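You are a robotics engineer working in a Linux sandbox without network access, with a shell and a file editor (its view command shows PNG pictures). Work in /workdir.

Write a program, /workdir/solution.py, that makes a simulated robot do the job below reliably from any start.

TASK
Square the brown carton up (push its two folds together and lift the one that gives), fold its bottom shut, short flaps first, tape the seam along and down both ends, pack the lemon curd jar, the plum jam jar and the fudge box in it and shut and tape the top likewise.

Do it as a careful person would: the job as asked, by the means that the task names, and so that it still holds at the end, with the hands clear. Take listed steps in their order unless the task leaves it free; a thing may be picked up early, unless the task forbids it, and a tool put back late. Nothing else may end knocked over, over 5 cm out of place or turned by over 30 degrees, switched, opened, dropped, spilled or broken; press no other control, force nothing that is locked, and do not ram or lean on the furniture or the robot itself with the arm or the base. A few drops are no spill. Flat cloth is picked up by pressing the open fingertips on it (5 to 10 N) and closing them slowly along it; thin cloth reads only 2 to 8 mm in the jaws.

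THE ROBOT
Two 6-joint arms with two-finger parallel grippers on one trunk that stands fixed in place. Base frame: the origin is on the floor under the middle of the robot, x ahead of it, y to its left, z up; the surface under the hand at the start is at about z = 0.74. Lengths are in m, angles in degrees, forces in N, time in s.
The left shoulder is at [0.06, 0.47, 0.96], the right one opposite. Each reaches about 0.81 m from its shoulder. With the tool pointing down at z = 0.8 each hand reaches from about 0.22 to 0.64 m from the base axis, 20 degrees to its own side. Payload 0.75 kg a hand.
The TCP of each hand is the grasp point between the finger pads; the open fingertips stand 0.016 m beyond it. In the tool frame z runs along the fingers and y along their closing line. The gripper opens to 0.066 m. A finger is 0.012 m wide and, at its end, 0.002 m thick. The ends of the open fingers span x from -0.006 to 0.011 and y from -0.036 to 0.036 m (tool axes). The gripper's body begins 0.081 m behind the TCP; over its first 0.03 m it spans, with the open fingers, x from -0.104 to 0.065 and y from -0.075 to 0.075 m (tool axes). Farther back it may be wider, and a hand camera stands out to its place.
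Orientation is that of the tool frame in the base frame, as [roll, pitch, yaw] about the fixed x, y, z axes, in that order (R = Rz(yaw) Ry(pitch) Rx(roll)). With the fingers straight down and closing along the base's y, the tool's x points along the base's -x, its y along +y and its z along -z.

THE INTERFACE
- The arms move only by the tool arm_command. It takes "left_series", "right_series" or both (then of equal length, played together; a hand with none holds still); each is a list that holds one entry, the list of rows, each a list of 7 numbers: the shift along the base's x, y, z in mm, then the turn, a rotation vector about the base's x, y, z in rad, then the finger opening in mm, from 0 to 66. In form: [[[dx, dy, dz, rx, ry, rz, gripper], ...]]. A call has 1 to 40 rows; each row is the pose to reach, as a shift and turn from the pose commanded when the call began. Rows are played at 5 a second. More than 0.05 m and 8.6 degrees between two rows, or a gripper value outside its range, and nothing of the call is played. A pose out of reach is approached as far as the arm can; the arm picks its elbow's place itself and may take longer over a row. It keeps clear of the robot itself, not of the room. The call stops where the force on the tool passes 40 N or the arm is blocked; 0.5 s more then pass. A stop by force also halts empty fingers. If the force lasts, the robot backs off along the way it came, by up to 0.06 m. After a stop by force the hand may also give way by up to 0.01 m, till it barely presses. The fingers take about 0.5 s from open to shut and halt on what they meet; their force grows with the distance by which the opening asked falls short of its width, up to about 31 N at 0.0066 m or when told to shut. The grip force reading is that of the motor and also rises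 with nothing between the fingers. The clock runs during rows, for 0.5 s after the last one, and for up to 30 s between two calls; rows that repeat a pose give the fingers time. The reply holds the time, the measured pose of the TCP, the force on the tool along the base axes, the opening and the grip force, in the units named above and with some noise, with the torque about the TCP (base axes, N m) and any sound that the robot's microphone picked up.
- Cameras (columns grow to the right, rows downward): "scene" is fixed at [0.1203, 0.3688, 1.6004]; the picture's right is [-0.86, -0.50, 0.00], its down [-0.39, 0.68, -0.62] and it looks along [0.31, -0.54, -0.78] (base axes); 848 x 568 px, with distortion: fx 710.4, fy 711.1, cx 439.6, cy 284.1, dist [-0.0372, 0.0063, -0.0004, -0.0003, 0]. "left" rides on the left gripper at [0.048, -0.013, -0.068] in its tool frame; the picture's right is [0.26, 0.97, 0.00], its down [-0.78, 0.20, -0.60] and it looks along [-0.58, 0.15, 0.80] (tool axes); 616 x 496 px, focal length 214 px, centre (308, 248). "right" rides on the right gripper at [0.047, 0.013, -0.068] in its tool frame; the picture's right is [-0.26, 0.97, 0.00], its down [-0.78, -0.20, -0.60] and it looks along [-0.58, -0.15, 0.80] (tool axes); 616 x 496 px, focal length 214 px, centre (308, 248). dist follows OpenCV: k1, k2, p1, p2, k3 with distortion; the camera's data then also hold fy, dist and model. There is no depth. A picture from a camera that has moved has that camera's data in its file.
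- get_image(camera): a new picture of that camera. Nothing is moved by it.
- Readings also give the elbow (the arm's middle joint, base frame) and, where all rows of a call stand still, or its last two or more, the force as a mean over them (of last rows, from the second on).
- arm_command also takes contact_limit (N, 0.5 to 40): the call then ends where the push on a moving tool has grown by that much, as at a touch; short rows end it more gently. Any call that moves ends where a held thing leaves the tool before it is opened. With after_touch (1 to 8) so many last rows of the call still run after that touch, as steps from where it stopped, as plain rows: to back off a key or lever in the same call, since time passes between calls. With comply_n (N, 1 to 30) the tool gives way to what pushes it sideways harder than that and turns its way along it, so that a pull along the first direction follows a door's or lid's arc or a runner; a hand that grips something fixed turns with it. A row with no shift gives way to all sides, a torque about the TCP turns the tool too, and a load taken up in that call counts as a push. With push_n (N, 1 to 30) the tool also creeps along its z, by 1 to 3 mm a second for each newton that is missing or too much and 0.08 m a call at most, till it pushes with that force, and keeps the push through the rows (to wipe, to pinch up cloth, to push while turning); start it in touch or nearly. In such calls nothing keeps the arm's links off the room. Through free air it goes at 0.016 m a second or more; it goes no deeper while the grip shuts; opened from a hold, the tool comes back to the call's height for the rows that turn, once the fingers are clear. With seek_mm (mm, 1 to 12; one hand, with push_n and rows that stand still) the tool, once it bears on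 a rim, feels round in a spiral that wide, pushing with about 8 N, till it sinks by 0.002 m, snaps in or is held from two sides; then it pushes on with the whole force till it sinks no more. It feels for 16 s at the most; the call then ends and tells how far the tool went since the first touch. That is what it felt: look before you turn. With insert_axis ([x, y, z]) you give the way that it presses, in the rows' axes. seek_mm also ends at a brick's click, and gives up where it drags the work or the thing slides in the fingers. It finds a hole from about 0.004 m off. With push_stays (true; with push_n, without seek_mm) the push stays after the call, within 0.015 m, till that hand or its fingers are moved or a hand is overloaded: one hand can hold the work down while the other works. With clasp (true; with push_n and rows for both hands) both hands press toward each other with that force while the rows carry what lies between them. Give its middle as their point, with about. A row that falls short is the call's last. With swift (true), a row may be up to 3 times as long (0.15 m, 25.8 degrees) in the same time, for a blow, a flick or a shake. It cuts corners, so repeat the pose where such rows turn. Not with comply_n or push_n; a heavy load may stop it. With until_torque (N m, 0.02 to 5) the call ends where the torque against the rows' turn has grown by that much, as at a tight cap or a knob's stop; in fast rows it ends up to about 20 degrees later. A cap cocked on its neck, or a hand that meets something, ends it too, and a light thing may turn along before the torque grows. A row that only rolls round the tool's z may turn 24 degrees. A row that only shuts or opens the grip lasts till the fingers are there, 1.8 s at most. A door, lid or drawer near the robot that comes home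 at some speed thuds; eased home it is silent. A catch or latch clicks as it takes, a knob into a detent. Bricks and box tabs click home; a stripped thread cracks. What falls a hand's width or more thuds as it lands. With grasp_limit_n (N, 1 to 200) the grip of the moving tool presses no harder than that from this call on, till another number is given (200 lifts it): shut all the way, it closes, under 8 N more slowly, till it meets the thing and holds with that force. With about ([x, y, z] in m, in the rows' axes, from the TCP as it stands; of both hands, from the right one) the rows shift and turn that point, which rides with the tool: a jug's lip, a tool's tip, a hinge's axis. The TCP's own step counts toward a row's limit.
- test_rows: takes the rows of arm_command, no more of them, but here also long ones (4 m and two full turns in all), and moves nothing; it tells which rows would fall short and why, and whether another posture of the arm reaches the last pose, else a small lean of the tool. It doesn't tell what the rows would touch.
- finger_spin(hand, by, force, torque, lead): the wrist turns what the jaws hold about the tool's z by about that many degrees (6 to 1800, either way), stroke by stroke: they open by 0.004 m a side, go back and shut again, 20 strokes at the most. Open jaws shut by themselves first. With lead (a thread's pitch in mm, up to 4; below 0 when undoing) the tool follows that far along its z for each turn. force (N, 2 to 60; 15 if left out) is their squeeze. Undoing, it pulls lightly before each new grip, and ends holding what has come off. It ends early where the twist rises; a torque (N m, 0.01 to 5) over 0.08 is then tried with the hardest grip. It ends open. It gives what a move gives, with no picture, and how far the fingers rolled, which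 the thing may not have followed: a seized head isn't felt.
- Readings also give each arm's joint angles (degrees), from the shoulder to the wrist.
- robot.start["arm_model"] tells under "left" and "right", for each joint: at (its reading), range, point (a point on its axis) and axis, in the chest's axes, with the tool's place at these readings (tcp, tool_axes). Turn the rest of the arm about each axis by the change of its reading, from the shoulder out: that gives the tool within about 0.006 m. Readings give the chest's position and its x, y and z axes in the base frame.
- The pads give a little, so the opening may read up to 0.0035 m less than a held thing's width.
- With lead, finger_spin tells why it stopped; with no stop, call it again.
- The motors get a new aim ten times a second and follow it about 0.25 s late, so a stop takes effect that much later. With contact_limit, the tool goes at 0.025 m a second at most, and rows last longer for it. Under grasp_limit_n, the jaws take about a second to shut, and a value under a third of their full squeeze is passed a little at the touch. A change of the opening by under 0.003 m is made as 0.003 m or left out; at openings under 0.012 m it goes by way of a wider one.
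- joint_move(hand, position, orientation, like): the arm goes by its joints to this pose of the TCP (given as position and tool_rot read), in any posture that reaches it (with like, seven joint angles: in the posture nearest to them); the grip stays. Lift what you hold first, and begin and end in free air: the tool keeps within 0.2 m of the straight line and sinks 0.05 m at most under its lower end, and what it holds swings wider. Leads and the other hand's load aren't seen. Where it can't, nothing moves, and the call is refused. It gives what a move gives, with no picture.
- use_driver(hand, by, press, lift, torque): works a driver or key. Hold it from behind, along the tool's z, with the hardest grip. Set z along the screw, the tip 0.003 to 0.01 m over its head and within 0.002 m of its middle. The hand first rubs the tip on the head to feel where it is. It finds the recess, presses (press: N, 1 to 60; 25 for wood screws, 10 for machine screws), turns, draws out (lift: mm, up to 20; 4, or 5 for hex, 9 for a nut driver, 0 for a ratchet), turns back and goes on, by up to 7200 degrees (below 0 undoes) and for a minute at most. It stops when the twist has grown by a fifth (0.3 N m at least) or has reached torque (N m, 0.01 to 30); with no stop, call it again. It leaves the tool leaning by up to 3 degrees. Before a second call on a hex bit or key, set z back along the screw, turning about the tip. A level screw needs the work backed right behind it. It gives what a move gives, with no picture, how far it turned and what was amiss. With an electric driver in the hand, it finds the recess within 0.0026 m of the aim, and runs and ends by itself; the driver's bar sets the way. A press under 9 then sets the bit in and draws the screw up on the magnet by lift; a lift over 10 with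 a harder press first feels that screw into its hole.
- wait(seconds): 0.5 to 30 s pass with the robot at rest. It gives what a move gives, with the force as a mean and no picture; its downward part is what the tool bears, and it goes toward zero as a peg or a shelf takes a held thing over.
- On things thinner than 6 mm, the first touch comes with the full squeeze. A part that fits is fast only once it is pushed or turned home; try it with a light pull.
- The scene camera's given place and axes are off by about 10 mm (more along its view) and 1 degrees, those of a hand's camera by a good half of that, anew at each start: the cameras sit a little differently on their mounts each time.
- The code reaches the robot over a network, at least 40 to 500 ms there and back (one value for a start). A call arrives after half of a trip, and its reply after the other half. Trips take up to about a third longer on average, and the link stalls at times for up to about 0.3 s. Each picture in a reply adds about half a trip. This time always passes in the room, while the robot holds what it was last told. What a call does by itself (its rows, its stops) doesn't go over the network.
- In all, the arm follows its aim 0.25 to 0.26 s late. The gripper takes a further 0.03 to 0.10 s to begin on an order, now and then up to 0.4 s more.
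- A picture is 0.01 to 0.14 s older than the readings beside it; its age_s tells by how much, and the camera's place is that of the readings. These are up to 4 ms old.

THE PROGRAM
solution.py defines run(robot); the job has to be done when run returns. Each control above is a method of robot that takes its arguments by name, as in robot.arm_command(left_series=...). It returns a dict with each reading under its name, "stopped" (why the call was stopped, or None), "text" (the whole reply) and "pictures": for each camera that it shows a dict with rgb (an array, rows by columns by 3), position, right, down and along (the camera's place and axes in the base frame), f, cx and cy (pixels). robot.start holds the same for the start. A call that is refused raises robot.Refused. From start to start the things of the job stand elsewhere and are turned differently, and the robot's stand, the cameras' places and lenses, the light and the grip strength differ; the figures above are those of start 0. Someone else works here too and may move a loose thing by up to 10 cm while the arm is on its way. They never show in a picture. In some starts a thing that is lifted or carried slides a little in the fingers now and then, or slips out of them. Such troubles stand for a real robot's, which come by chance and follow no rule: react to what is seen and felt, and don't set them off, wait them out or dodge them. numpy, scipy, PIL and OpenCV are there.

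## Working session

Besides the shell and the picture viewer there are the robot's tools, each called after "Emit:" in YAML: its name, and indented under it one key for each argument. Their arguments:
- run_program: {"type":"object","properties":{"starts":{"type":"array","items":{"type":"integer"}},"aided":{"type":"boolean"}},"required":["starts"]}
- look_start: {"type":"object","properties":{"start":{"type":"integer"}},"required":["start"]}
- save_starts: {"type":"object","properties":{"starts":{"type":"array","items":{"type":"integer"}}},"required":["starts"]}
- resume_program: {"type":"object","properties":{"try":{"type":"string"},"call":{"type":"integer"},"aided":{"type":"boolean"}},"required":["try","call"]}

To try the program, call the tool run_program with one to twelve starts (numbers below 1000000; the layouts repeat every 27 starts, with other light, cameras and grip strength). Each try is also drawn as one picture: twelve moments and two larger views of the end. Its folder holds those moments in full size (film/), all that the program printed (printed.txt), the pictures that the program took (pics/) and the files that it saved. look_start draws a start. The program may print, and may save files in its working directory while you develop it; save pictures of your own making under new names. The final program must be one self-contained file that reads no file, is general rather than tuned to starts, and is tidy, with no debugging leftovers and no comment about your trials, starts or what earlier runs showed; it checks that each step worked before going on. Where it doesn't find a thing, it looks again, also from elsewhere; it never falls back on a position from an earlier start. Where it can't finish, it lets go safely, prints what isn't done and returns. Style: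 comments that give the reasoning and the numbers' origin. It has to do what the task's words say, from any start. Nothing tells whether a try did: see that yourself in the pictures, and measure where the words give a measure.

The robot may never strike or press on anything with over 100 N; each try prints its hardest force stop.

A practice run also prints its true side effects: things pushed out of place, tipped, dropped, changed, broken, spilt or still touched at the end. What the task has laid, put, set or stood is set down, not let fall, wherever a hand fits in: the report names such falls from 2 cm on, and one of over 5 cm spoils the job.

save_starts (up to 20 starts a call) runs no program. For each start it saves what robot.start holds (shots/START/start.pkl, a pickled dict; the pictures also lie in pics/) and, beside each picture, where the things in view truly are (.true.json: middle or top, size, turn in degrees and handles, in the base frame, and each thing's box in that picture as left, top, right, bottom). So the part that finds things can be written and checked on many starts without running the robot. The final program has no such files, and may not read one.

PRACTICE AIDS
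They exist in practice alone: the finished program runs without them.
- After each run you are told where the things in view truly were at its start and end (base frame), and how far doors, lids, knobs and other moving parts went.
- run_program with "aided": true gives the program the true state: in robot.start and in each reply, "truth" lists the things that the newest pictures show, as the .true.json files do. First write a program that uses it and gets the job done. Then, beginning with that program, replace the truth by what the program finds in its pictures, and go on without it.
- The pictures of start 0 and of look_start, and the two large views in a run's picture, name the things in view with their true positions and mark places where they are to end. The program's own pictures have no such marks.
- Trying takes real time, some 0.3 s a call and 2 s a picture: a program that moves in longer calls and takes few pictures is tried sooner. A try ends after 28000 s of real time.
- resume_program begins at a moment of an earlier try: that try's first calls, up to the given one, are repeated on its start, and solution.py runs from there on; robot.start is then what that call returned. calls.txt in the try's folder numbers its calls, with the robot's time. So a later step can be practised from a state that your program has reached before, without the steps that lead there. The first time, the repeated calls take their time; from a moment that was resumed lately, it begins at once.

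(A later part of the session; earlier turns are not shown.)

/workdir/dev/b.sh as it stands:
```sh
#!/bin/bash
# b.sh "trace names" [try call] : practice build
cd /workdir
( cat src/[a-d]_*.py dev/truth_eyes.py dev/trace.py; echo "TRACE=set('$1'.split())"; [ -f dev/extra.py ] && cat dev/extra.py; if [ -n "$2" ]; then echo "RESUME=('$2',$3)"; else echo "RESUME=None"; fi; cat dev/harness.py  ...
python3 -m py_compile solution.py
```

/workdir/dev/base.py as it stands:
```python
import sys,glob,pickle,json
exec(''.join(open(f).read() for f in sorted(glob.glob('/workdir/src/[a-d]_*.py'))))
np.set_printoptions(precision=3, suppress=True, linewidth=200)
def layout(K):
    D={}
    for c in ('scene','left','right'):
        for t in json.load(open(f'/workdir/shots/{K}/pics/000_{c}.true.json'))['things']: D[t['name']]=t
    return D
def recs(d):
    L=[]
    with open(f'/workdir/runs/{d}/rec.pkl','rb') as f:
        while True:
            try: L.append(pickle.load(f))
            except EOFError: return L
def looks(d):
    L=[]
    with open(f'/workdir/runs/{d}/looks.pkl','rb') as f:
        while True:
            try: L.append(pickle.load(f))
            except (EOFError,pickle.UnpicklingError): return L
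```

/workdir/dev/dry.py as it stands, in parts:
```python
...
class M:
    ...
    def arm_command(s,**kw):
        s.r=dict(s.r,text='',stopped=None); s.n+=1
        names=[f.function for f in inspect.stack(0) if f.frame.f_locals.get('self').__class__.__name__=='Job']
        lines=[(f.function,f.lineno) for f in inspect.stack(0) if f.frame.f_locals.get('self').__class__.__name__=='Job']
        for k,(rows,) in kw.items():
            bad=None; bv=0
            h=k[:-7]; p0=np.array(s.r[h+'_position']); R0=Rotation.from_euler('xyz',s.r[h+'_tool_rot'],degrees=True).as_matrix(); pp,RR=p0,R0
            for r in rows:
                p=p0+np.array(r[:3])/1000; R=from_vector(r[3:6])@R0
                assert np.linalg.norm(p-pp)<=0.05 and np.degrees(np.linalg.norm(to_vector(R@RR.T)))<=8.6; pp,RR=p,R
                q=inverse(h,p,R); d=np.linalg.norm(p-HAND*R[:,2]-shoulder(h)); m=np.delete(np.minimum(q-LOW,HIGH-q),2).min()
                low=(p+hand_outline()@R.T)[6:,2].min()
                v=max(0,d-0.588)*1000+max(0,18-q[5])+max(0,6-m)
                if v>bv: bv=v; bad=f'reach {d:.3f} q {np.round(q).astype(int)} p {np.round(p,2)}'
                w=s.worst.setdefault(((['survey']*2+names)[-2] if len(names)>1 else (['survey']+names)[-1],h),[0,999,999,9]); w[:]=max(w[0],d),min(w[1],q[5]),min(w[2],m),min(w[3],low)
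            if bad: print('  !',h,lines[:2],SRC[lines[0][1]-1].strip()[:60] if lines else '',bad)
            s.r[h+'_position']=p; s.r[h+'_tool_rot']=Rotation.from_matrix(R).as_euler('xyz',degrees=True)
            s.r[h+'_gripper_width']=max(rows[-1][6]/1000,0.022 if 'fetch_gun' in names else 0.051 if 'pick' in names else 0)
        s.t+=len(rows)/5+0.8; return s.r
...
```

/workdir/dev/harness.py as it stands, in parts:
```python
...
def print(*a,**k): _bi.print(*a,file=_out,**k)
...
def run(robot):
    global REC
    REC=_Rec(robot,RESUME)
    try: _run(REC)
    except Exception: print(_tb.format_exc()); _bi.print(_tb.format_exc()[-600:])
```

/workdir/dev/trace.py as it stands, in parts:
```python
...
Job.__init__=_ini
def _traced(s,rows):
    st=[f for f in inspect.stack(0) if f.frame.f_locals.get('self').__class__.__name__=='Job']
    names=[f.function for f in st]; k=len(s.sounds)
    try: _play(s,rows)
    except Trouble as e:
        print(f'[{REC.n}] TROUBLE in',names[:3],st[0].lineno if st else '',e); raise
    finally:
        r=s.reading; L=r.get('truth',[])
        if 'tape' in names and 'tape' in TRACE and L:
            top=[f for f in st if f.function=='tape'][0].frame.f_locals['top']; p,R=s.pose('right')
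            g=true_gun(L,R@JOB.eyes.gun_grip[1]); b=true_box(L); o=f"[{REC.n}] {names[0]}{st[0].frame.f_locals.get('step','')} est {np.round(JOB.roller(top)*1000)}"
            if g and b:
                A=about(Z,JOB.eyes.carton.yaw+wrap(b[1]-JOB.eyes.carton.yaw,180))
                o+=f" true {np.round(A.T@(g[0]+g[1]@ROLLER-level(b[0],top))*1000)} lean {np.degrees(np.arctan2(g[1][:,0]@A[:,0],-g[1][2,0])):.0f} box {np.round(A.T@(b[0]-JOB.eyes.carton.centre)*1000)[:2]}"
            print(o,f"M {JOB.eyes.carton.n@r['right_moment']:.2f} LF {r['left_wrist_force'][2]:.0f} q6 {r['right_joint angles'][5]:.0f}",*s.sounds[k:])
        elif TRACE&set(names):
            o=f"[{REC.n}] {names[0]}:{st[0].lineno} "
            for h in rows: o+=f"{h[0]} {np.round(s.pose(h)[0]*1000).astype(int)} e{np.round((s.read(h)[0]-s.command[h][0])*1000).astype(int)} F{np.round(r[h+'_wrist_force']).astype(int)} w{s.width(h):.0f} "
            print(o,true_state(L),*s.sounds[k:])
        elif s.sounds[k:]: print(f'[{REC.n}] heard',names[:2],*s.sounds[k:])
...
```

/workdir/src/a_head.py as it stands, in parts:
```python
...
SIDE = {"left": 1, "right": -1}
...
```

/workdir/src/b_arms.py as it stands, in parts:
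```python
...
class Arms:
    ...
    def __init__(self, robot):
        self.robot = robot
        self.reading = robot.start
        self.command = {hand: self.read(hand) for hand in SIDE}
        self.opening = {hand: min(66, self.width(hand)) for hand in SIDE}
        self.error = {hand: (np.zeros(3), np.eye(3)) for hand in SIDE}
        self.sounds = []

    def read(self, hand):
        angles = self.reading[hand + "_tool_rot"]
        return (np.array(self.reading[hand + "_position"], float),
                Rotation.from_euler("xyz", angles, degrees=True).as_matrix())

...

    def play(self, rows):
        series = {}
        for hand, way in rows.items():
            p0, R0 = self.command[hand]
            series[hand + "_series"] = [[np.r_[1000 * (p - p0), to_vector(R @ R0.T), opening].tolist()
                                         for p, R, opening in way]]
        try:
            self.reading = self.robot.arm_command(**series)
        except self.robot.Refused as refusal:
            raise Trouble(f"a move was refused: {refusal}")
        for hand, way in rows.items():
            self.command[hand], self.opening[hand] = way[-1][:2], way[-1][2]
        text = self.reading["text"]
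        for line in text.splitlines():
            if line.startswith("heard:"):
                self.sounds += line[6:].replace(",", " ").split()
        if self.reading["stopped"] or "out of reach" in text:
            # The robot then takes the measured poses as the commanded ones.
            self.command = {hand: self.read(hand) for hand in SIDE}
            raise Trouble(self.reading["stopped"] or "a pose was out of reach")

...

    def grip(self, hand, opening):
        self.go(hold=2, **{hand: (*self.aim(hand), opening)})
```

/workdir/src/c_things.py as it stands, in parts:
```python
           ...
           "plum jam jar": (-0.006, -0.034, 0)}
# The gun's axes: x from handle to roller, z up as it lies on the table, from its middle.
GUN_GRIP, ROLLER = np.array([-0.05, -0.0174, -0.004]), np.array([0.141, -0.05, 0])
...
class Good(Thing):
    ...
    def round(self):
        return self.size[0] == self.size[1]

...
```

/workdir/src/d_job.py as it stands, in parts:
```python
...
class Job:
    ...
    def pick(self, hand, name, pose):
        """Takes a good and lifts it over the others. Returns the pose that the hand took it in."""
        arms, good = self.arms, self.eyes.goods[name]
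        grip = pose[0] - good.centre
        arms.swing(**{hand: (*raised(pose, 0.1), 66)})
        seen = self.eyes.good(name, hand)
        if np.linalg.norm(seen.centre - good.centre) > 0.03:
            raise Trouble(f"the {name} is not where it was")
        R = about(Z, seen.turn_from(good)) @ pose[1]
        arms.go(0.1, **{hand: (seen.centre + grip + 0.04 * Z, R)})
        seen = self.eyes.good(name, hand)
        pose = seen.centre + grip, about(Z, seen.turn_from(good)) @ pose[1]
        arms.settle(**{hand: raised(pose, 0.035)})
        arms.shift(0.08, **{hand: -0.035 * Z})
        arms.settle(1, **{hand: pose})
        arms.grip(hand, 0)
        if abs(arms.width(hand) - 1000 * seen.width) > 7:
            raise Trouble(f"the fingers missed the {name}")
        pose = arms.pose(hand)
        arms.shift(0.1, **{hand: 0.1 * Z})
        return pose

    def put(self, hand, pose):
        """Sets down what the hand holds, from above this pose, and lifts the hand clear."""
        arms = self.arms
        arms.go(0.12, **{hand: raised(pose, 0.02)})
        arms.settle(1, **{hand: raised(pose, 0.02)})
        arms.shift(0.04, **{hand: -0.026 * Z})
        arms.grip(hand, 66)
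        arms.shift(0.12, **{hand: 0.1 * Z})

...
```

```bash
cd /workdir; cat > dev/calls.py <<'E'
exec(open('/workdir/dev/base.py').read())
L=recs(sys.argv[1]); a,b=int(sys.argv[2]),int(sys.argv[3])
for i,(n,k,r) in enumerate(L):
    if a<=i<=b and n!='get_image':
        o=f"{i} t{r['time']} "
        for h in SIDE:
            if h+'_series' in k or n!='arm_command': o+=f"{h[0]} {np.round(np.array(r[h+'_position'])*1000)} w{1000*r[h+'_gripper_width']:.1f} f{r[h+'_finger_force']} F{np.round(r[h+'_wrist_force'])} q{np.round(r[h+'_joint angles']).astype(int)} "
        print(o,r.get('stopped') or '',*[l for l in r['text'].splitlines() if l.startswith('heard')])
E
python3 dev/calls.py 055_start11 1 35;  python3 dev/calls.py 055_start3 22 55; cat runs/055_start3/out.txt | head -30
```

```text
1 t2.3 l [ 350.  119. 1130.] w66.0 f0.0 F[-4.  5. -4.] q[ 53  20   0  50  -7 105  51] r [ 351. -379. 1132.] w66.0 f0.0 F[6. 2. 4.] q[ 18 -14   0  92  -2  95  18]  
5 t6.0 l [ 301.  418. 1043.] w66.0 f0.1 F[ 6. -1.  2.] q[ 12 -21   0 114   0  87  12]  
6 t10.0 r [331. 152. 885.] w66.0 f0.1 F[ -5. -10.   0.] q[68 48  0 56 -6 37 11]  
9 t11.6 r [333. 156. 832.] w66.0 f0.1 F[1. 3. 3.] q[68 53  0 58 -8 30 12]  
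12 t12.7 r [336. 154. 821.] w66.0 f0.2 F[-1. -4.  3.] q[67 54  0 58 -7 29 12]  
13 t13.5 r [337. 155. 822.] w66.0 f0.0 F[ -5. -13.   3.] q[67 54  0 57 -7 30 12]  
14 t14.7 r [337. 156. 792.] w66.0 f0.1 F[-1. -2.  2.] q[67 58  0 57 -8 27 13]  
15 t15.4 r [337. 155. 786.] w66.0 f0.0 F[ -4. -10.   3.] q[67 58  0 57 -8 26 13]  
16 t16.8 r [337. 156. 786.] w51.7 f32.5 F[-4. -8.  3.] q[67 58  0 57 -8 26 12]  
17 t18.4 r [336. 153. 856.] w51.7 f32.2 F[ 1.  1. -8.] q[67 52  0 53 -6 38 11]  
18 t24.4 r [ 356. -794.  878.] w51.7 f31.9 F[ 7. -4. -5.] q[-31  21   0 107 -49  55 110]  
19 t25.8 r [ 357. -795.  811.] w51.7 f31.8 F[1. 0. 0.] q[-31  30   0 109 -57  48 122]  
20 t26.6 r [ 356. -794.  804.] w51.7 f32.4 F[-1.  1.  1.] q[-31  31   0 110 -57  48 123]  
21 t27.9 r [ 355. -794.  779.] w51.7 f32.8 F[-5.  5.  6.] q[-31  34   0 110 -60  46 127]  
22 t29.3 r [ 355. -794.  778.] w65.8 f0.1 F[-4.  3.  2.] q[-31  34   0 109 -60  46 127]  
23 t30.9 r [ 355. -794.  867.] w65.8 f0.1 F[-0. -0. -4.] q[-31  22   0 108 -50  54 111]  
26 t34.7 l [555. 224. 866.] w66.0 f0.0 F[-4.  2.  1.] q[ 26  48   0  52   1  82 -64]  
29 t36.2 l [557. 223. 809.] w66.0 f0.0 F[ 1. -1.  3.] q[ 26  51   0  56   1  73 -64]  
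32 t37.4 l [556. 224. 800.] w66.0 f0.0 F[-5.  2.  2.] q[ 26  52   0  56   1  72 -64]  
33 t38.2 l [557. 223. 799.] w66.0 f0.1 F[-11.   5.   1.] q[ 26  53   0  56   1  72 -64]  
34 t39.4 l [559. 223. 767.] w66.0 f0.1 F[-0.  1.  4.] q[ 26  56   0  56   1  69 -64]  
35 t40.7 l [559. 223. 768.] w41.8 f28.3 F[-10.   4.   4.] q[ 26  56   0  56   1  69 -64]  
22 t28.9 r [ 359. -915.  784.] w66.0 f0.1 F[-1. -0.  2.] q[-56  49   0  66   0  65  12]  
23 t30.5 r [ 358. -913.  865.] w66.0 f0.0 F[ 0. -1. -4.] q[-56  44   0  60   0  78  12]  
26 t38.2 r [307.  48. 859.] w66.0 f0.1 F[-4. -8.  0.] q[66 45  0 60 -4 67 25]  
29 t40.0 r [308.  48. 808.] w66.0 f0.0 F[0. 1. 3.] q[66 48  0 64 -5 59 26]  
32 t41.3 r [308.  47. 797.] w66.0 f0.0 F[-3. -5.  2.] q[66 49  0 64 -5 58 26]  
33 t42.2 r [310.  50. 798.] w66.0 f0.1 F[ -5. -11.   1.] q[66 50  0 62 -5 59 26]  
34 t43.4 r [312.  52. 766.] w66.0 f0.1 F[1. 2. 2.] q[66 53  0 62 -5 55 26]  
35 t44.2 r [310.  49. 761.] w66.0 f0.1 F[2. 5. 1.] q[66 53  0 63 -5 55 26]  
36 t45.7 r [310.  49. 761.] w48.3 f22.9 F[3. 8. 4.] q[66 53  0 63 -5 54 26]  
37 t47.3 r [309.  45. 840.] w48.3 f22.8 F[ 0.  2. -7.] q[66 47  0 60 -5 67 25]  
38 t53.3 r [ 463. -807.  844.] w48.0 f22.6 F[ 6. -6. -4.] q[-38  36   0  78  -5  58  24]  
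39 t54.8 r [ 468. -809.  781.] w48.0 f22.8 F[ 1. -1.  1.] q[-38  42   0  81  -5  48  25]  
40 t56.2 r [ 472. -812.  772.] w47.8 f22.0 F[-4.  4. 21.] q[-38  43   0  81  -6  45  25]  
41 t57.6 r [ 471. -810.  764.] w65.5 f0.0 F[-4.  2. 11.] q[-38  44   0  81  -6  45  25]  
42 t59.3 r [ 463. -804.  839.] w65.8 f0.0 F[ 1. -0. -5.] q[-38  36   0  79  -5  57  24]  
45 t65.3 r [497.  44. 886.] w65.8 f0.0 F[-6. -7.  1.] q[50 47  0 59 -5 35  9]  
48 t67.1 r [499.  43. 830.] w65.8 f0.0 F[2. 1. 3.] q[50 51  0 62 -7 27 10]  
51 t68.3 r [501.  41. 819.] w65.8 f0.0 F[-7. -9.  3.] q[50 53  0 61 -7 27 10]  
52 t69.2 r [505.  45. 825.] w65.8 f0.1 F[-7. -9.  1.] q[50 53  0 59 -6 28  9]  
53 t70.4 r [507.  48. 804.] w66.0 f0.4 F[2. 2. 7.] q[50 56  0 59 -7 24 11]  
54 t71.5 r [506.  50. 803.] w66.0 f0.2 F[ 4.  5. 13.] q[50 55  0 61 -8 21 13]  
55 t73.1 r [504.  39. 781.] w0.0 f19.6 F[1. 0. 1.] q[50 56  0 62 -8 21 12]  
[4] t=1.5 look ('survey',) 
[8] t=8.0 look ('good', 'lemon curd jar') 
      lemon curd jar [0.385, -0.052, 0.772] -82.0 0
[11] t=9.8 look ('good', 'lemon curd jar') 
      lemon curd jar [0.385, -0.052, 0.772] -82.0 0
[25] t=30.5 look ('good', 'lemon curd jar') 
      lemon curd jar [0.367, -0.936, 0.772] 164.0 0
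[28] t=38.2 look ('good', 'fudge box') 
      fudge box [0.31, 0.05, 0.757] 42.0 0
[31] t=40.0 look ('good', 'fudge box') 
      fudge box [0.31, 0.05, 0.757] 42.0 0
[44] t=59.3 look ('good', 'fudge box') 
      fudge box [0.469, -0.829, 0.757] -62.0 0
[47] t=65.3 look ('good', 'plum jam jar') 
      plum jam jar [0.503, 0.044, 0.772] -117.0 0
[50] t=67.1 look ('good', 'plum jam jar') 
      plum jam jar [0.503, 0.044, 0.772] -117.0 0
Traceback (most recent call last):
  File "solution.py", line 1192, in run
    try: _run(REC)
         ~~~~^^^^^
  File "solution.py", line 1030, in run
    Job(robot).work()
    ~~~~~~~~~~~~~~~^^
  File "solution.py", line 1007, in work
    self.clear_goods()
    ~~~~~~~~~~~~~~~~^^
  File "solution.py", line 524, in clear_goods
    self.move_good(*plan)
    ~~~~~~~~~~~~~~^^^^^^^
```

```bash
cd /workdir; python3 - <<'E'
s=open('src/b_arms.py').read()
s=s.replace("def play(self, rows):\n        series = {}","def play(self, rows, **series):")
old=s[s.index("    def grip("):]
new='''    def grip(self, hand, force=200):
        """Shuts the fingers, with no more than this force."""
        self.play({hand: [(*self.command[hand], 0)] * 3}, grasp_limit_n=force)
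        self.gentle[hand] = force < 200

    def release(self, hand, opening=66):
        self.play({hand: [(*self.command[hand], opening)] * 3})
        if self.gentle[hand]:    # the limit is lifted only once the fingers are off the thing
            self.play({hand: [(*self.command[hand], opening)]}, grasp_limit_n=200)
            self.gentle[hand] = False


'''
s=s.replace(old,new).replace("        self.sounds = []\n","        self.gentle = dict.fromkeys(SIDE, False)\n        self.sounds = []\n")
open('src/b_arms.py','w').write(s)
import re
s=open('src/d_job.py').read()
s=s.replace("arms.grip(hand, 0)","arms.grip(hand, 200 if seen.round else FUDGE_GRIP)")
s=re.sub(r'arms\.grip\(("\w+"), 0\)',r'arms.grip(\1)',s)
s=s.replace("arms.grip(hand, 66)","arms.release(hand)")
s=re.sub(r'arms\.grip\(("\w+"), ',r'arms.release(\1, ',s)
open('src/d_job.py','w').write(s)
s=open('src/c_things.py').read()
s=s.replace("# The gun's axes","FUDGE_GRIP = 10    # N: the card box bears about 25 N, less than the fingers' full squeeze\n# The gun's axes")
open('src/c_things.py','w').write(s)
s=open('dev/harness.py').read()
s=s.replace("; _bi.print(_tb.format_exc()[-600:])","; _bi.print(_tb.format_exc().splitlines()[-1])")
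open('dev/harness.py','w').write(s)
s=open('dev/dry.py').read()
s=s.replace("        for k,(rows,) in kw.items():","        kw.pop('grasp_limit_n',0)\n        for k,(rows,) in kw.items():")
open('dev/dry.py','w').write(s)
E
grep -n "grip(\|release(" src/d_job.py; python3 dev/dry.py all 11 | grep -v "^    (" ; bash dev/b.sh "slide_flat square_up turn_over crease shut_long_flaps tape pack spread_long_flaps draw_nearer turn_to_work_place"
```

```text
44:    def best_grip(self, hand, good, others, tilts=range(-70, 71, 10)):
77:            if hand == "right" or self.best_grip("right", there, others, range(-40, 41, 10)):
98:        arms.grip(hand, 200 if seen.round else FUDGE_GRIP)
111:        arms.release(hand)
157:            pose = self.best_grip(hand, good, others)
396:        arms.grip("right")
398:        arms.release("right", 30)
442:            arms.release("left", 30)
448:        arms.grip("left")
501:        pose = self.best_grip("right", good, self.others(name), [0])
520:        arms.release("right", 1000 * good.width + 8)
560:        arms.grip("right")
575:        arms.release("right", 50)
  ! right [('shut_long_flaps', 777), ('shut_bottom', 805)] arms.go(0.08, right=[self.straddling(top, along, *step) for  reach 0.320 q [ 46   7   0 128  55  15  21] p [ 0.33 -0.13  0.88]
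  ! right [('shut_long_flaps', 785), ('shut_bottom', 805)] arms.go(right=[self.straddling(top, along, 0.02, 0.03), self reach 0.311 q [ 45   2   0 129  51  17  25] p [ 0.32 -0.15  0.9 ]
  ! left [('turn_over', 667), ('stand_upright', 686)] arms.go(0.04, **self.clasp(put[0] - 0.008 * Z, goal, half, c reach 0.555 q [  39   64    0   59   65   63 -114] p [ 0.41 -0.02  0.76]
  ! right [('shut_long_flaps', 777), ('shut_top', 845)] arms.go(0.08, right=[self.straddling(top, along, *step) for  reach 0.333 q [ 36  22   0 125  95  18 -29] p [ 0.38 -0.16  0.81]
11 calls 275 time 648 ['rl40', 'lf0[0.33 0.09]', 'rf20', 'lp40[0.33 0.09]', 'rp20']
```

Emit:
run_program:
  starts: [11]
  aided: true

```text
start 11: the program ran to its end; ended at 15 s after 15 calls; force stops 0; side effects: none; picture: runs/056_start11/film.png
truly, at the start (base frame, m): brown carton middle [0.494, -0.057, 0.742], turned -88.0 degrees; lemon curd jar middle [0.336, 0.157, 0.772], turned 67.0 degrees; brown carton inside top [0.452, -0.058, 0.818], turned -88.0 degrees; plum jam jar middle [0.69, 0.217, 0.772], turned 40.0 degrees; fudge box middle [0.558, 0.223, 0.757], turned 90.0 degrees; brown carton left bottom flap middle [0.411, -0.029, 0.748], turned to 0.0 degrees (shut 90.0, open 0.0); brown carton front bottom flap middle [0.408, -0.06, 0.742], turned to 0.0 degrees (shut 90.0, open 0.0); brown carton back bottom flap middle [0.413, -0.209, 0.751], turned to 0.0 degrees (shut 90.0, open 0.0); brown carton left wall middle [0.493, -0.027, 0.748], turned to 2.0 degrees (shut 90.0, open 0.0); brown carton right bottom flap middle [0.418, -0.239, 0.744], turned to -0.0 degrees (shut 90.0, open 0.0); brown carton back wall middle [0.499, -0.207, 0.751], turned to 178.0 degrees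 (shut 90.0, open 0.0); brown carton left top flap middle [0.576, -0.024, 0.748], turned to 0.0 degrees (shut 90.0, open 0.0); brown carton right wall middle [0.5, -0.237, 0.744], turned to 2.0 degrees (shut 90.0, open 0.0); brown carton front top flap middle [0.581, -0.054, 0.742], turned to 0.0 degrees (shut 90.0, open 0.0); brown carton back top flap middle [0.586, -0.204, 0.751], turned to 0.0 degrees (shut 90.0, open 0.0)
truly, at the end (base frame, m): lemon curd jar middle [0.336, 0.157, 0.772], turned 67.0 degrees; brown carton inside top [0.452, -0.058, 0.818], turned -88.0 degrees; plum jam jar middle [0.69, 0.217, 0.772], turned 40.0 degrees; fudge box middle [0.558, 0.223, 0.757], turned 90.0 degrees; brown carton left bottom flap middle [0.411, -0.029, 0.748], turned to 0.0 degrees (shut 90.0, open 0.0); brown carton front bottom flap middle [0.408, -0.06, 0.742], turned to 0.0 degrees (shut 90.0, open 0.0); brown carton left wall middle [0.493, -0.027, 0.748], turned to 2.0 degrees (shut 90.0, open 0.0); brown carton left top flap middle [0.576, -0.024, 0.748], turned to 0.0 degrees (shut 90.0, open 0.0); brown carton front top flap middle [0.581, -0.054, 0.742], turned to 0.0 degrees (shut 90.0, open 0.0); brown carton back bottom flap middle [0.413, -0.209, 0.751], turned to 0.0 degrees (shut 90.0, open 0.0); brown carton back wall middle [0.499, -0.207, 0.751], turned to 178.0 degrees (shut 90.0, open 0.0); brown carton right bottom flap middle [0.418, -0.239, 0.744], turned to -0.0 degrees (shut 90.0, open 0.0); brown carton right wall middle [0.5, -0.237, 0.744], turned to 2.0 degrees (shut 90.0, open 0.0); brown carton back top flap middle [0.586, -0.204, 0.751], turned to 0.0 degrees (shut 90.0, open 0.0)
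truly, parts that move: brown carton left bottom flap turns from 90 (shut) to 0 (open) degrees: 0 at the start, 0 to 0 on the way, 0 at the end; brown carton front bottom flap turns from 90 (shut) to 0 (open) degrees: 0 at the start, 0 to 0 on the way, 0 at the end; brown carton back bottom flap turns from 90 (shut) to 0 (open) degrees: 0 at the start, 0 to 0 on the way, 0 at the end; brown carton left wall turns from 90 (shut) to 0 (open) degrees: 2 at the start, 2 to 2 on the way, 2 at the end; brown carton right bottom flap turns from 90 (shut) to 0 (open) degrees: -0 at the start, -0 to -0 on the way, -0 at the end; brown carton back wall turns from 90 (shut) to 0 (open) degrees: 178 at the start, 178 to 178 on the way, 178 at the end; brown carton left top flap turns from 90 (shut) to 0 (open) degrees: 0 at the start, 0 to 0 on the way, 0 at the end; brown carton right wall turns from 90 (shut) to 0 (open) degrees: 2 at the start, 2 to 2 on the way, 2 at the end
TypeError: _traced() got an unexpected keyword argument 'grasp_limit_n'
```

```bash
cd /workdir; cat runs/056_start11/out.txt | cut -c1-210
```

```text
[4] t=2.3 look ('survey',) 
[8] t=9.9 look ('good', 'lemon curd jar') 
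      lemon curd jar [0.336, 0.157, 0.772] 67.0 0
[11] t=11.4 look ('good', 'lemon curd jar') 
      lemon curd jar [0.336, 0.157, 0.772] 67.0 0
Traceback (most recent call last):
  File "solution.py", line 1201, in run
    try: _run(REC)
         ~~~~^^^^^
  File "solution.py", line 1039, in run
    Job(robot).work()
    ~~~~~~~~~~~~~~~^^
  File "solution.py", line 1016, in work
    self.clear_goods()
    ~~~~~~~~~~~~~~~~^^
  File "solution.py", line 533, in clear_goods
    self.move_good(*plan)
    ~~~~~~~~~~~~~~^^^^^^^
  File "solution.py", line 473, in move_good
    pose = self.pick(hand, name, pose)
  File "solution.py", line 454, in pick
    arms.grip(hand, 200 if seen.round else FUDGE_GRIP)
    ~~~~~~~~~^^^^^^^^^^^^^^^^^^^^^^^^^^^^^^^^^^^^^^^^^
  File "solution.py", line 284, in grip
    self.play({hand: [(*self.command[hand], 0)] * 3}, grasp_limit_n=force)
    ~~~~~~~~~^^^^^^^^^^^^^^^^^^^^^^^^^^^^^^^^^^^^^^^^^^^^^^^^^^^^^^^^^^^^^
TypeError: _traced() got an unexpected keyword argument 'grasp_limit_n'
```

```bash
cd /workdir; sed -i 's/def _traced(s,rows):/def _traced(s,rows,**kw):/; s/try: _play(s,rows)/try: _play(s,rows,**kw)/' dev/trace.py; bash dev/b.sh "slide_flat square_up turn_over crease shut_long_flaps tape pack spread_long_flaps draw_nearer turn_to_work_place"
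```

```text
(no output)
```

Emit:
run_program:
  starts: [11]
  aided: true

```text
start 11: the program ran to its end; ended at 174 s after 129 calls; force stops 0; side effects: gift carton is still touched; gift carton right is still touched; picture: runs/057_start11/film.png
truly, at the start (base frame, m): brown carton middle [0.494, -0.057, 0.742], turned -88.0 degrees; lemon curd jar middle [0.336, 0.157, 0.772], turned 67.0 degrees; brown carton inside top [0.452, -0.058, 0.818], turned -88.0 degrees; plum jam jar middle [0.69, 0.217, 0.772], turned 40.0 degrees; fudge box middle [0.558, 0.223, 0.757], turned 90.0 degrees; brown carton left bottom flap middle [0.411, -0.029, 0.748], turned to 0.0 degrees (shut 90.0, open 0.0); brown carton front bottom flap middle [0.408, -0.06, 0.742], turned to 0.0 degrees (shut 90.0, open 0.0); brown carton back bottom flap middle [0.413, -0.209, 0.751], turned to 0.0 degrees (shut 90.0, open 0.0); brown carton left wall middle [0.493, -0.027, 0.748], turned to 2.0 degrees (shut 90.0, open 0.0); brown carton right bottom flap middle [0.418, -0.239, 0.744], turned to -0.0 degrees (shut 90.0, open 0.0); brown carton back wall middle [0.499, -0.207, 0.751], turned to 178.0 degrees (shut 90.0, open 0.0); brown carton left top flap middle [0.576, -0.024, 0.748], turned to 0.0 degrees (shut 90.0, open 0.0); brown carton right wall middle [0.5, -0.237, 0.744], turned to 2.0 degrees (shut 90.0, open 0.0); brown carton front top flap middle [0.581, -0.054, 0.742], turned to 0.0 degrees (shut 90.0, open 0.0); brown carton back top flap middle [0.586, -0.204, 0.751], turned to 0.0 degrees (shut 90.0, open 0.0)
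truly, at the end (base frame, m): brown carton middle [0.41, -0.018, 0.78], turned -83.0 degrees; brown carton inside top [0.365, 0.004, 0.851], turned -83.0 degrees; fudge box middle [0.47, -0.683, 0.757], turned -58.0 degrees; brown carton left wall middle [0.406, 0.012, 0.775], turned to 2.0 degrees (shut 90.0, open 0.0); brown carton right wall middle [0.43, -0.184, 0.848], turned to 2.0 degrees (shut 90.0, open 0.0); brown carton left top flap middle [0.488, 0.022, 0.775], turned to 0.0 degrees (shut 90.0, open 0.0); brown carton back wall middle [0.426, -0.154, 0.843], turned to 178.0 degrees (shut 90.0, open 0.0); brown carton right top flap middle [0.511, -0.174, 0.848], turned to -0.0 degrees (shut 90.0, open 0.0); brown carton left bottom flap middle [0.325, 0.002, 0.775], turned to 0.0 degrees (shut 90.0, open 0.0); brown carton right bottom flap middle [0.348, -0.194, 0.848], turned to 0.0 degrees (shut 90.0, open 0.0); brown carton front top flap middle [0.496, -0.008, 0.78], turned to 0.0 degrees (shut 90.0, open 0.0); brown carton front bottom flap middle [0.324, -0.029, 0.78], turned to 0.1 degrees (shut 90.0, open 0.0); brown carton back top flap middle [0.512, -0.143, 0.843], turned to 0.0 degrees (shut 90.0, open 0.0); brown carton back bottom flap middle [0.34, -0.164, 0.843], turned to 0.0 degrees (shut 90.0, open 0.0); red tape gun middle [0.549, -0.487, 0.769], turned -13.0 degrees; carton leaflet middle [0.812, -0.106, 0.873], turned -85.0 degrees
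truly, parts that move: brown carton left bottom flap turns from 90 (shut) to 0 (open) degrees: 0 at the start, 0 to 0 on the way, 0 at the end; brown carton front bottom flap turns from 90 (shut) to 0 (open) degrees: 0 at the start, 0 to 0.1 on the way, 0.1 at the end; brown carton back bottom flap turns from 90 (shut) to 0 (open) degrees: 0 at the start, 0 to 0 on the way, 0 at the end; brown carton left wall turns from 90 (shut) to 0 (open) degrees: 2 at the start, 2 to 2 on the way, 2 at the end; brown carton right bottom flap turns from 90 (shut) to 0 (open) degrees: -0 at the start, -0 to -0 on the way, 0 at the end; brown carton back wall turns from 90 (shut) to 0 (open) degrees: 178 at the start, 178 to 178 on the way, 178 at the end; brown carton left top flap turns from 90 (shut) to 0 (open) degrees: 0 at the start, 0 to 0 on the way, 0 at the end; brown carton right wall turns from 90 (shut) to 0 (open) degrees: 2 at the start, 2 to 2 on the way, 2 at the end
<run_path>.Trouble: stopped in row 17 (right hand): the arm was blocked; the commanded pose is now the measured one
```

```bash
cd /workdir; cat runs/057_start11/out.txt | cut -c1-210
```

```text
[4] t=2.3 look ('survey',) 
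[8] t=9.8 look ('good', 'lemon curd jar') 
      lemon curd jar [0.336, 0.157, 0.772] 67.0 0
[11] t=11.3 look ('good', 'lemon curd jar') 
      lemon curd jar [0.336, 0.157, 0.772] 67.0 0
[25] t=30.7 look ('good', 'lemon curd jar') 
      lemon curd jar [0.361, -0.794, 0.772] -104.0 0
[28] t=34.4 look ('good', 'fudge box') 
      fudge box [0.558, 0.223, 0.757] 90.0 0
[31] t=35.9 look ('good', 'fudge box') 
      fudge box [0.558, 0.223, 0.757] 90.0 0
[46] t=53.7 look ('good', 'fudge box') 
      fudge box [0.329, 0.094, 0.757] 60.0 0
[50] t=65.0 look ('good', 'fudge box') 
      fudge box [0.329, 0.094, 0.757] 60.0 0
[53] t=66.6 look ('good', 'fudge box') 
      fudge box [0.329, 0.094, 0.757] 60.0 0
[68] t=87.3 look ('good', 'fudge box') 
      fudge box [0.47, -0.683, 0.757] -58.0 0
[71] t=90.7 look ('good', 'plum jam jar') 
      plum jam jar [0.69, 0.217, 0.772] 40.0 0
[74] t=92.2 look ('good', 'plum jam jar') 
      plum jam jar [0.69, 0.217, 0.772] 40.0 0
[87] t=109.0 look ('good', 'plum jam jar') 
      plum jam jar [0.332, 0.094, 0.772] 60.0 0
[91] t=118.0 look ('good', 'plum jam jar') 
      plum jam jar [0.332, 0.094, 0.772] 60.0 0
[94] t=119.5 look ('good', 'plum jam jar') 
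      plum jam jar [0.332, 0.094, 0.772] 60.0 0
[108] t=138.1 look ('good', 'plum jam jar') 
      plum jam jar [0.363, -0.685, 0.772] -74.0 0
[109] slide_flat:563 r [ 492 -136  887] e[-4 -4 -1] F[-7 -6  0] w66  C[0.494, -0.057, 0.742] y-88 t0 lw=2 
[110] slide_flat:564 r [ 495 -133  788] e[-2 -1  5] F[2 1 3] w66  C[0.494, -0.057, 0.742] y-88 t0 lw=2 
[111] slide_flat:565 r [ 492 -135  770] e[ 3  3 20] F[-5 -4 20] w65  C[0.495, -0.056, 0.742] y-88 t0 lw=2 
[112] slide_flat:568 r [ 405 -110  770] e[19 -4 18] F[ 8  4 14] w66  C[0.411, -0.03, 0.742] y-86 t0 lw=2 
[113] slide_flat:571 r [ 400 -115  897] e[ -5  -5 -13] F[ 0  1 -4] w66  C[0.406, -0.034, 0.742] y-85 t0 lw=2 
[115] t=153.8 look ('flat',) C[0.406, -0.034, 0.742] y-85 t0 lw=2 
[116] square_up:592 l [393  98 854] e[-4  4 -1] F[-5  4  2] w0 r [ 429 -312  852] e[-4  0 -3] F[ 8  0 -3] w0  C[0.406, -0.034, 0.742] y-85 t0 lw=2 
[119] t=160.1 look ('flat',) C[0.406, -0.034, 0.742] y-85 t0 lw=2 
[120] square_up:596 l [395  97 779] e[-2  0  4] F[0 0 2] w0 r [ 430 -313  781] e[-3  1  7] F[ 0 -1  2] w0  C[0.406, -0.034, 0.742] y-85 t0 lw=2 
[121] square_up:598 l [394  98 751] e[-3  2 10] F[-13  13  21] w0 r [ 427 -314  755] e[-6 -1 14] F[-17  -7  28] w0  C[0.406, -0.034, 0.742] y-85 t0 lw=2 
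[122] square_up:602 l [396  96 753] e[-4  1  6] F[-11  11  14] w0 r [ 427 -314  753] e[-12  -1  10] F[-22  -8  27] w0  C[0.406, -0.034, 0.742] y-85 t0 lw=2 
[123] square_up:602 l [396  96 753] e[-5  1  3] F[-8  8 12] w0 r [ 431 -312  753] e[-14   0   7] F[-19  -6  18] w0  C[0.406, -0.034, 0.742] y-85 t0 lw=2 
[124] square_up:603 l [400  87 753] e[-4  3  1] F[-5  4  2] w0 r [ 435 -311  754] e[-10  -9   6] F[-18 -11  21] w0  C[0.406, -0.034, 0.742] y-85 t0 lw=2 
[125] square_up:603 l [398  84 753] e[-4  3  0] F[-5  3  3] w0 r [ 439 -307  753] e[ -3 -15   5] F[-7 -9 14] w0  C[0.406, -0.034, 0.742] y-85 t0 lw=2 
[126] square_up:603 l [398  84 753] e[-3  3 -1] F[-1  2  2] w0 r [ 440 -305  754] e[  6 -18   4] F[ 5 -4 -1] w0  C[0.406, -0.034, 0.742] y-85 t0 lw=2 
[127] square_up:606 l [398  85 753] e[11 17 -9] F[ 6  3 -3] w0 r [ 427 -300  754] e[  4 -18  -3] F[ 6 -6 -6] w0  C[0.402, -0.033, 0.742] y-87 t0 lw=2 
[128] square_up:606 l [397  85 753] e[10 17 -9] F[ 6  3 -1] w0 r [ 426 -299  774] e[  3 -17  -4] F[ 6 -6 -6] w0  C[0.401, -0.033, 0.747] y-87 t3 lw=2 
[129] TROUBLE in ['square_up', 'work'] 614 stopped in row 17 (right hand): the arm was blocked; the commanded pose is now the measured one
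[129] square_up:614 l [400  92 753] e[0 0 0] F[0 2 0] w0 r [ 447 -264  888] e[0 0 0] F[3 0 0] w0  C[0.41, -0.018, 0.78] y-83 t21 lw=2 
Traceback (most recent call last):
  File "solution.py", line 1201, in run
    try: _run(REC)
         ~~~~^^^^^
  File "solution.py", line 1039, in run
    Job(robot).work()
    ~~~~~~~~~~~~~~~^^
  File "solution.py", line 1018, in work
    self.square_up()
    ~~~~~~~~~~~~~~^^
  File "solution.py", line 614, in square_up
    arms.go(0.06, **together([poses(left, arc(angle), push * u, push * unit(left - arc(angle)))
    ~~~~~~~^^^^^^^^^^^^^^^^^^^^^^^^^^^^^^^^^^^^^^^^^^^^^^^^^^^^^^^^^^^^^^^^^^^^^^^^^^^^^^^^^^^^
  File "solution.py", line 227, in go
    self.play({hand: way[first:first + 40] for hand, way in rows.items()})
    ~~~~~~~~~^^^^^^^^^^^^^^^^^^^^^^^^^^^^^^^^^^^^^^^^^^^^^^^^^^^^^^^^^^^^^
  File "solution.py", line 1131, in _traced
    try: _play(s,rows,**kw)
         ~~~~~^^^^^^^^^^^^^
  File "solution.py", line 247, in play
    raise Trouble(self.reading["stopped"] or "a pose was out of reach")
<run_path>.Trouble: stopped in row 17 (right hand): the arm was blocked; the commanded pose is now the measured one
```

```bash
cd /workdir; cat dev/r.sh; grep -l "def square" dev/*.py; sed -n '/def square/,/^def [a-z]/p' dev/e3.py dev/lib0.py | head -60; head -30 runs/053_start11/out.txt | cut -c1-260
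```

```text
#!/bin/bash
bash /workdir/dev/mk.sh "dev/lib0.py dev/e3.py dev/e6.py dev/e7.py dev/e8.py dev/e5.py dev/f1.py dev/g1.py" $1 $2
dev/e3.py
def square(b):
    C=T(b.last,'brown carton'); c=np.array(C['centre']); a=np.radians(C['yaw'])
    u=np.array([np.cos(a),np.sin(a),0]); n=np.cross(Z,u); c[2]=0.74
    LF=c-0.105*u; H=c+0.105*u; RF=H+0.15*u
    th=np.radians(38)
    RL=frame(u*np.sin(th)-Z*np.cos(th),-Z)
    RR=frame(-u*np.sin(th)-Z*np.cos(th),Z)
    tipL=RL@[0.003,0,0.016]; tipR=RR@[0.003,0,0.016]
    pl=LF-0.012*u-tipL; pr=RF+0.016*u-tipR
    b.go(left=[(pl+0.15*Z,RL,0),(pl+0.03*Z,RL)],right=[(pr+0.15*Z,RR,0),(pr+0.03*Z,RR)]); brief(b,'above')
    b.go(left=(pl-0.002*Z,RL),right=(pr-0.006*Z,RR),v=0.03); brief(b,f'down')
    zl=b.pose('left')[0][2]; zr=b.pose('right')[0][2]
    b.pic('scene')
    pl[2]=zl+0.0007; pr[2]=zr+0.0062
    def servo(tl,tr,k=3):
        for i in range(k):
            b.go(left=(b.cmd['left'][0]+(tl-b.pose('left')[0]),RL),right=(b.cmd['right'][0]+(tr-b.pose('right')[0]),RR),v=0.03)
    servo(pl+0.002*Z,pr+0.002*Z,2)
    pl=pl+0.010*u; pr=pr-0.012*u
    servo(pl,pr)
    ol=b.cmd['left'][0]-b.pose('left')[0]; orr=b.cmd['right'][0]-b.pose('right')[0]
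    for F,up in ((8,0),(8,0.02),(11,0.02),(14,0.02),(17,0.02),(19,0.02)):
        b.go(left=loaded('left',pl+ol*Z,RL,F*u),right=loaded('right',pr+orr*Z+up*Z,RR,-F*u),v=0.03); brief(b,f'F {F} {up}')
        if alpha(b)>4: break
    arc=lambda al: pr+0.15*(u*(np.cos(np.radians(al))-1)+Z*np.sin(np.radians(al)))
    for al,F in ((15,11),(30,8),(45,6),(60,5),(75,4),(86,3)):
        t=arc(al)
        b.go(left=loaded('left',pl,RL,F*u),right=loaded('right',t,RR,-F*unit(t-pl)),v=0.05); brief(b,f'al {al}')
    b.go(left=loaded('left',pl,RL,2*u),right=loaded('right',t,RR,-4*Z-3*u),v=0.05); brief(b,f'press')
    b.go(left=[(pl-0.02*u+0.01*Z,RL)],v=0.03); brief(b,f'left off')
    b.go(left=[(pl-0.04*u+0.1*Z,RL),(pl-0.15*u+0.25*Z,RL)]); brief(b,f'left off')
    for al in (95,105):
        t=arc(al); b.go(right=loaded('right',t,RR,-4*unit(t-arc(0)+0.15*u)-2*u),v=0.05); brief(b,f'al {al}')
    for al in (115,125,135,143,150):
        t=arc(al); b.go(right=loaded('right',t,RR,-7*Z-1.5*u),v=0.05); brief(b,f'al {al}')
    b.pic('scene')
    b.go(right=[(arc(al)+0.01*Z,RR) for al in (135,120,105,90)]+[(arc(80)+0.03*Z,RR),(arc(70)+0.1*Z,RR)],v=0.05); brief(b,'off')
    b.pic('scene')
def run0(robot):
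[1] above t=3.3 l: p=[490  69 786] e=[-2 -1  3] F=[ 2 -1  2] w=0 r: p=[ 505 -338  787] e=[-2 -1  4] F=[2 0 2] w=0  C[0.494, -0.057, 0.742] yaw-88.0 tilt0 lw=2 rw=2 
[2] down t=5.1 l: p=[488  71 752] e=[-5  2  1] F=[-8  5  6] w=0 r: p=[ 502 -339  756] e=[-5 -1 10] F=[-12  -4  16] w=0  C[0.494, -0.057, 0.742] yaw-88.0 tilt0 lw=2 rw=2 
[9] F 8 0 t=11.7 l: p=[494  59 754] e=[19 24 -5] F=[3 6 4] w=0 r: p=[ 500 -326  764] e=[  2 -27  -9] F=[ 9 -8  0] w=0  C[0.492, -0.058, 0.742] yaw-90.0 tilt0 lw=2 
[10] F 8 0.02 t=13.1 l: p=[494  59 754] e=[19 24 -5] F=[2 7 4] w=0 r: p=[ 501 -325  784] e=[  3 -26  -9] F=[ 7 -6 -6] w=0  C[0.493, -0.057, 0.748] yaw-89.0 tilt3 lw=2 
[11] F 11 0.02 t=14.1 l: p=[494  59 754] e=[26 33 -8] F=[6 7 2] w=0 r: p=[ 499 -325  785] e=[  5 -36  -9] F=[  3 -12  -3] w=0  C[0.492, -0.058, 0.746] yaw-90.0 tilt2 lw=6 
[12] al 15 t=14.9 l: p=[494  59 754] e=[ 26  33 -10] F=[7 6 1] w=0 r: p=[ 501 -322  794] e=[  8 -37  -8] F=[  8 -11  -4] w=0  C[0.492, -0.058, 0.742] yaw-89.0 tilt0 lw=13 
[13] al 30 t=16.3 l: p=[493  60 754] e=[18 25 -7] F=[2 8 1] w=0 r: p=[ 498 -309  828] e=[  3 -29  -9] F=[ 0 -9 -2] w=0  C[0.492, -0.058, 0.742] yaw-89.0 tilt0 lw=27 
[14] al 45 t=17.6 l: p=[492  61 752] e=[12 20 -6] F=[3 4 0] w=0 r: p=[ 500 -287  859] e=[  4 -23  -8] F=[-2 -7  0] w=0  C[0.492, -0.057, 0.742] yaw-89.0 tilt0 lw=41 
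[15] al 60 t=19.0 l: p=[491  61 752] e=[ 9 17 -6] F=[1 5 2] w=0 r: p=[ 502 -257  886] e=[  6 -21  -4] F=[-2 -7  3] w=0  C[0.492, -0.057, 0.742] yaw-89.0 tilt0 lw=57 
[16] al 75 t=20.4 l: p=[491  61 752] e=[ 7 14 -5] F=[1 4 3] w=0 r: p=[ 501 -220  904] e=[  5 -16   0] F=[-1 -4  4] w=0  C[0.493, -0.057, 0.742] yaw-88.0 tilt0 lw=73 
[17] al 86 t=21.7 l: p=[491  61 752] e=[ 5 11 -4] F=[3 2 2] w=0 r: p=[ 497 -187  912] e=[ 1 -8  3] F=[-5 -4  5] w=0  C[0.491, -0.058, 0.743] yaw-89.0 tilt1 lw=86 
[18] press t=22.5 l: p=[491  61 752] e=[ 3  7 -3] F=[0 2 2] w=0 r: p=[ 497 -184  912] e=[ 3 -6  8] F=[-4 -3  6] w=0  C[0.491, -0.058, 0.743] yaw-89.0 tilt1 lw=87 
[19] left off t=24.1 l: p=[483  75 752] e=[ -9  -5 -10] F=[ 7 -8 -3] w=0 r: p=[ 497 -184  912] e=[ 3 -6  8] F=[-4 -4  6] w=0  C[0.491, -0.058, 0.742] yaw-89.0 tilt0 lw=86 
[20] left off t=26.3 l: p=[487 210 988] e=[ -1   0 -14] F=[ 1 -1 -4] w=0 r: p=[ 497 -184  912] e=[ 3 -6  8] F=[-2 -3  7] w=0  C[0.491, -0.058, 0.742] yaw-89.0 tilt0 lw=86 
[21] al 95 t=27.3 l: p=[487 210 989] e=[ -1   0 -14] F=[ 1  0 -4] w=0 r: p=[ 496 -164  912] e=[ 1 -4 10] F=[-6 -4  9] w=0  C[0.491, -0.058, 0.742] yaw-89.0 tilt0 lw=94 
[22] al 105 t=28.5 l: p=[487 210 989] e=[ -1   0 -13] F=[ 1  0 -3] w=0 r: p=[ 496 -137  908] e=[ 0 -1 11] F=[-6 -2  7] w=0  C[0.491, -0.058, 0.742] yaw-89.0 tilt0 lw=104 
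[23] al 115 t=30.0 l: p=[487 210 990] e=[  0   0 -13] F=[ 1 -2 -4] w=0 r: p=[ 483 -101  892] e=[-8 11 13] F=[-4  0  8] w=0  C[0.491, -0.062, 0.742] yaw-89.0 tilt0 rw=121 lw=121 
[24] al 125 t=31.2 l: p=[487 210 990] e=[  0   0 -12] F=[ 5 -1 -2] w=0 r: p=[487 -92 870] e=[-3 -3  5] F=[-7 -4  6] w=0  C[0.492, -0.082, 0.742] yaw-88.0 tilt0 rw=135 lw=135 
[25] al 135 t=32.4 l: p=[487 210 990] e=[  0   0 -12] F=[ 6 -2 -3] w=0 r: p=[505 -86 869] e=[ 16 -16  21] F=[ -6 -11  17] w=0  C[0.492, -0.076, 0.742] yaw-88.0 tilt0 rw=135 lw=135 
[26] al 143 t=33.6 l: p=[487 210 991] e=[ -1   0 -12] F=[ 4 -1 -2] w=0 r: p=[509 -71 869] e=[ 21 -14  37] F=[-11 -14  26] w=0  C[0.496, -0.061, 0.742] yaw-88.0 tilt0 rw=135 lw=135 
STOP: stopped in row 2 (right hand): the force on the tool passed its limit at 40 N (the readings are from after the stop); the commanded pose is now the measured one
[27] al 150 t=35.0 l: p=[487 210 991] e=[0 0 0] F=[-5  1 -1] w=0 r: p=[514 -59 870] e=[0 0 0] F=[-2 -2  3] w=0  C[0.5, -0.048, 0.742] yaw-88.0 tilt0 rw=135 lw=135  stopped in row 2 (right hand): the force on the tool passed its limit at 40 N (the readings are 
[29] off t=40.9 l: p=[487 210 991] e=[0 0 0] F=[-3  2 -1] w=0 r: p=[ 503 -225  994] e=[ 0  2 -9] F=[ 0  0 -4] w=0  C[0.5, -0.053, 0.742] yaw-88.0 tilt0 rw=88 lw=88 
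{'left': array([ 21.3862,  38.1845,   0.    ,  98.6225, 107.499 ,  74.2357, -49.2482]), 'right': array([  6.889 ,  37.9816,   0.    ,  99.0554,  93.5818,  86.6702, -47.1411])}
[31] over t=44.8 l: p=[476 110 944] e=[2 0 4] F=[ 0 -1  2] w=66 r: p=[ 488 -215  948] e=[2 3 8] F=[2 0 2] w=66  C[0.5, -0.053, 0.742] yaw-88.0 tilt0 rw=88 lw=88 
[ 21.5  37.5   0.   99.  108.3  73.4 -49.4] [  7.2  37.1   0.   98.9  94.3  86.1 -46.4]
[32] beside t=46.0 l: p=[475  92 842] e=[-1  1  2] F=[-6  3  4] w=66 r: p=[ 483 -197  846] e=[-3  1  6] F=[-6 -2  3] w=66  C[0.5, -0.053, 0.742] yaw-88.0 tilt0 rw=88 lw=88 
[33] touch t=47.0 l: p=[477  75 842] e=[0 5 2] F=[-6  5  5] w=65 r: p=[ 485 -182  846] e=[ 0 -3  6] F=[-7 -4  4] w=66  C[0.502, -0.051, 0.742] yaw-88.0 tilt0 lw=91 rw=91 
[34] squeeze t=48.2 l: p=[478  75 842] e=[16 20  0] F=[-1 10  3] w=65 r: p=[ 486 -182  846] e=[ 12 -20   6] F=[ -4 -10   5] w=66  C[0.503, -0.051, 0.742] yaw-89.0 tilt0 lw=91 rw=91 
[35] lift t=49.5 l: p=[479  76 868] e=[ 16  20 -14] F=[ 6  5 -9] w=65 r: p=[ 488 -181  876] e=[ 15 -19  -4] F=[ 8 -7 -7] w=66  C[0.503, -0.05, 0.769] yaw-88.0 tilt1 lw=90 rw=90 
```

```bash
cd /workdir; python3 - <<'E'
exec(open('/workdir/dev/base.py').read())
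L=recs('053_start11')
for i,(n,k,r) in enumerate(L[:16]):
    if n=='arm_command':
        T={t['name']:t for t in r['truth']}
        print(i,r['time'],len(list(k.values())[0][0]),*[f"{h[0]} {np.round(np.array(r[h+'_position'])*1000)} F{np.round(r[h+'_wrist_force'])}" for h in SIDE],T.get('brown carton',{}).get('centre'),T.get('brown carton',{}).get('tilt'),T.get('brown carton left wall',{}).get('now'))
E
```

```text
1 3.3 13 l [490.  69. 786.] F[ 2. -1.  2.] r [ 505. -338.  787.] F[ 2. -0.  2.] [0.494, -0.057, 0.742] 0 2.0
2 5.1 6 l [488.  71. 752.] F[-8.  5.  6.] r [ 502. -339.  756.] F[-12.  -4.  16.] [0.494, -0.057, 0.742] 0 2.0
4 6.2 2 l [492.  69. 752.] F[-9.  6.  5.] r [ 505. -337.  757.] F[-7. -0.  3.] [0.494, -0.057, 0.742] 0 2.0
5 7.2 2 l [492.  69. 752.] F[-7.  4.  2.] r [ 505. -338.  758.] F[-5.  0.  0.] [0.494, -0.057, 0.742] 0 2.0
6 8.4 3 l [496.  63. 754.] F[-8.  5.  4.] r [ 504. -326.  760.] F[-2. -0. -3.] [0.494, -0.057, 0.742] 0 2.0
7 9.2 1 l [494.  60. 754.] F[-4.  5.  4.] r [ 507. -326.  762.] F[-3.  0. -3.] [0.494, -0.057, 0.742] 0 2.0
8 9.9 1 l [494.  60. 754.] F[-1.  1.  4.] r [ 508. -326.  762.] F[-0.  0. -2.] [0.495, -0.057, 0.742] 0 2.0
9 11.7 6 l [494.  59. 754.] F[3. 6. 4.] r [ 500. -326.  764.] F[ 9. -8.  0.] [0.492, -0.058, 0.742] 0 2.0
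10 13.1 4 l [494.  59. 754.] F[2. 7. 4.] r [ 501. -325.  784.] F[ 7. -6. -6.] [0.493, -0.057, 0.748] 3 2.0
11 14.1 2 l [494.  59. 754.] F[6. 7. 2.] r [ 499. -325.  785.] F[  3. -12.  -3.] [0.492, -0.058, 0.746] 2 5.5
12 14.9 1 l [494.  59. 754.] F[7. 6. 1.] r [ 501. -322.  794.] F[  8. -11.  -4.] [0.492, -0.058, 0.742] 0 13.3
13 16.3 4 l [493.  60. 754.] F[2. 8. 1.] r [ 498. -309.  828.] F[-0. -9. -2.] [0.492, -0.058, 0.742] 0 26.9
14 17.6 4 l [492.  61. 752.] F[ 3.  4. -0.] r [ 500. -287.  859.] F[-2. -7. -0.] [0.492, -0.057, 0.742] 0 41.1
15 19.0 4 l [491.  61. 752.] F[1. 5. 2.] r [ 502. -257.  886.] F[-2. -7.  3.] [0.492, -0.057, 0.742] 0 56.6
```

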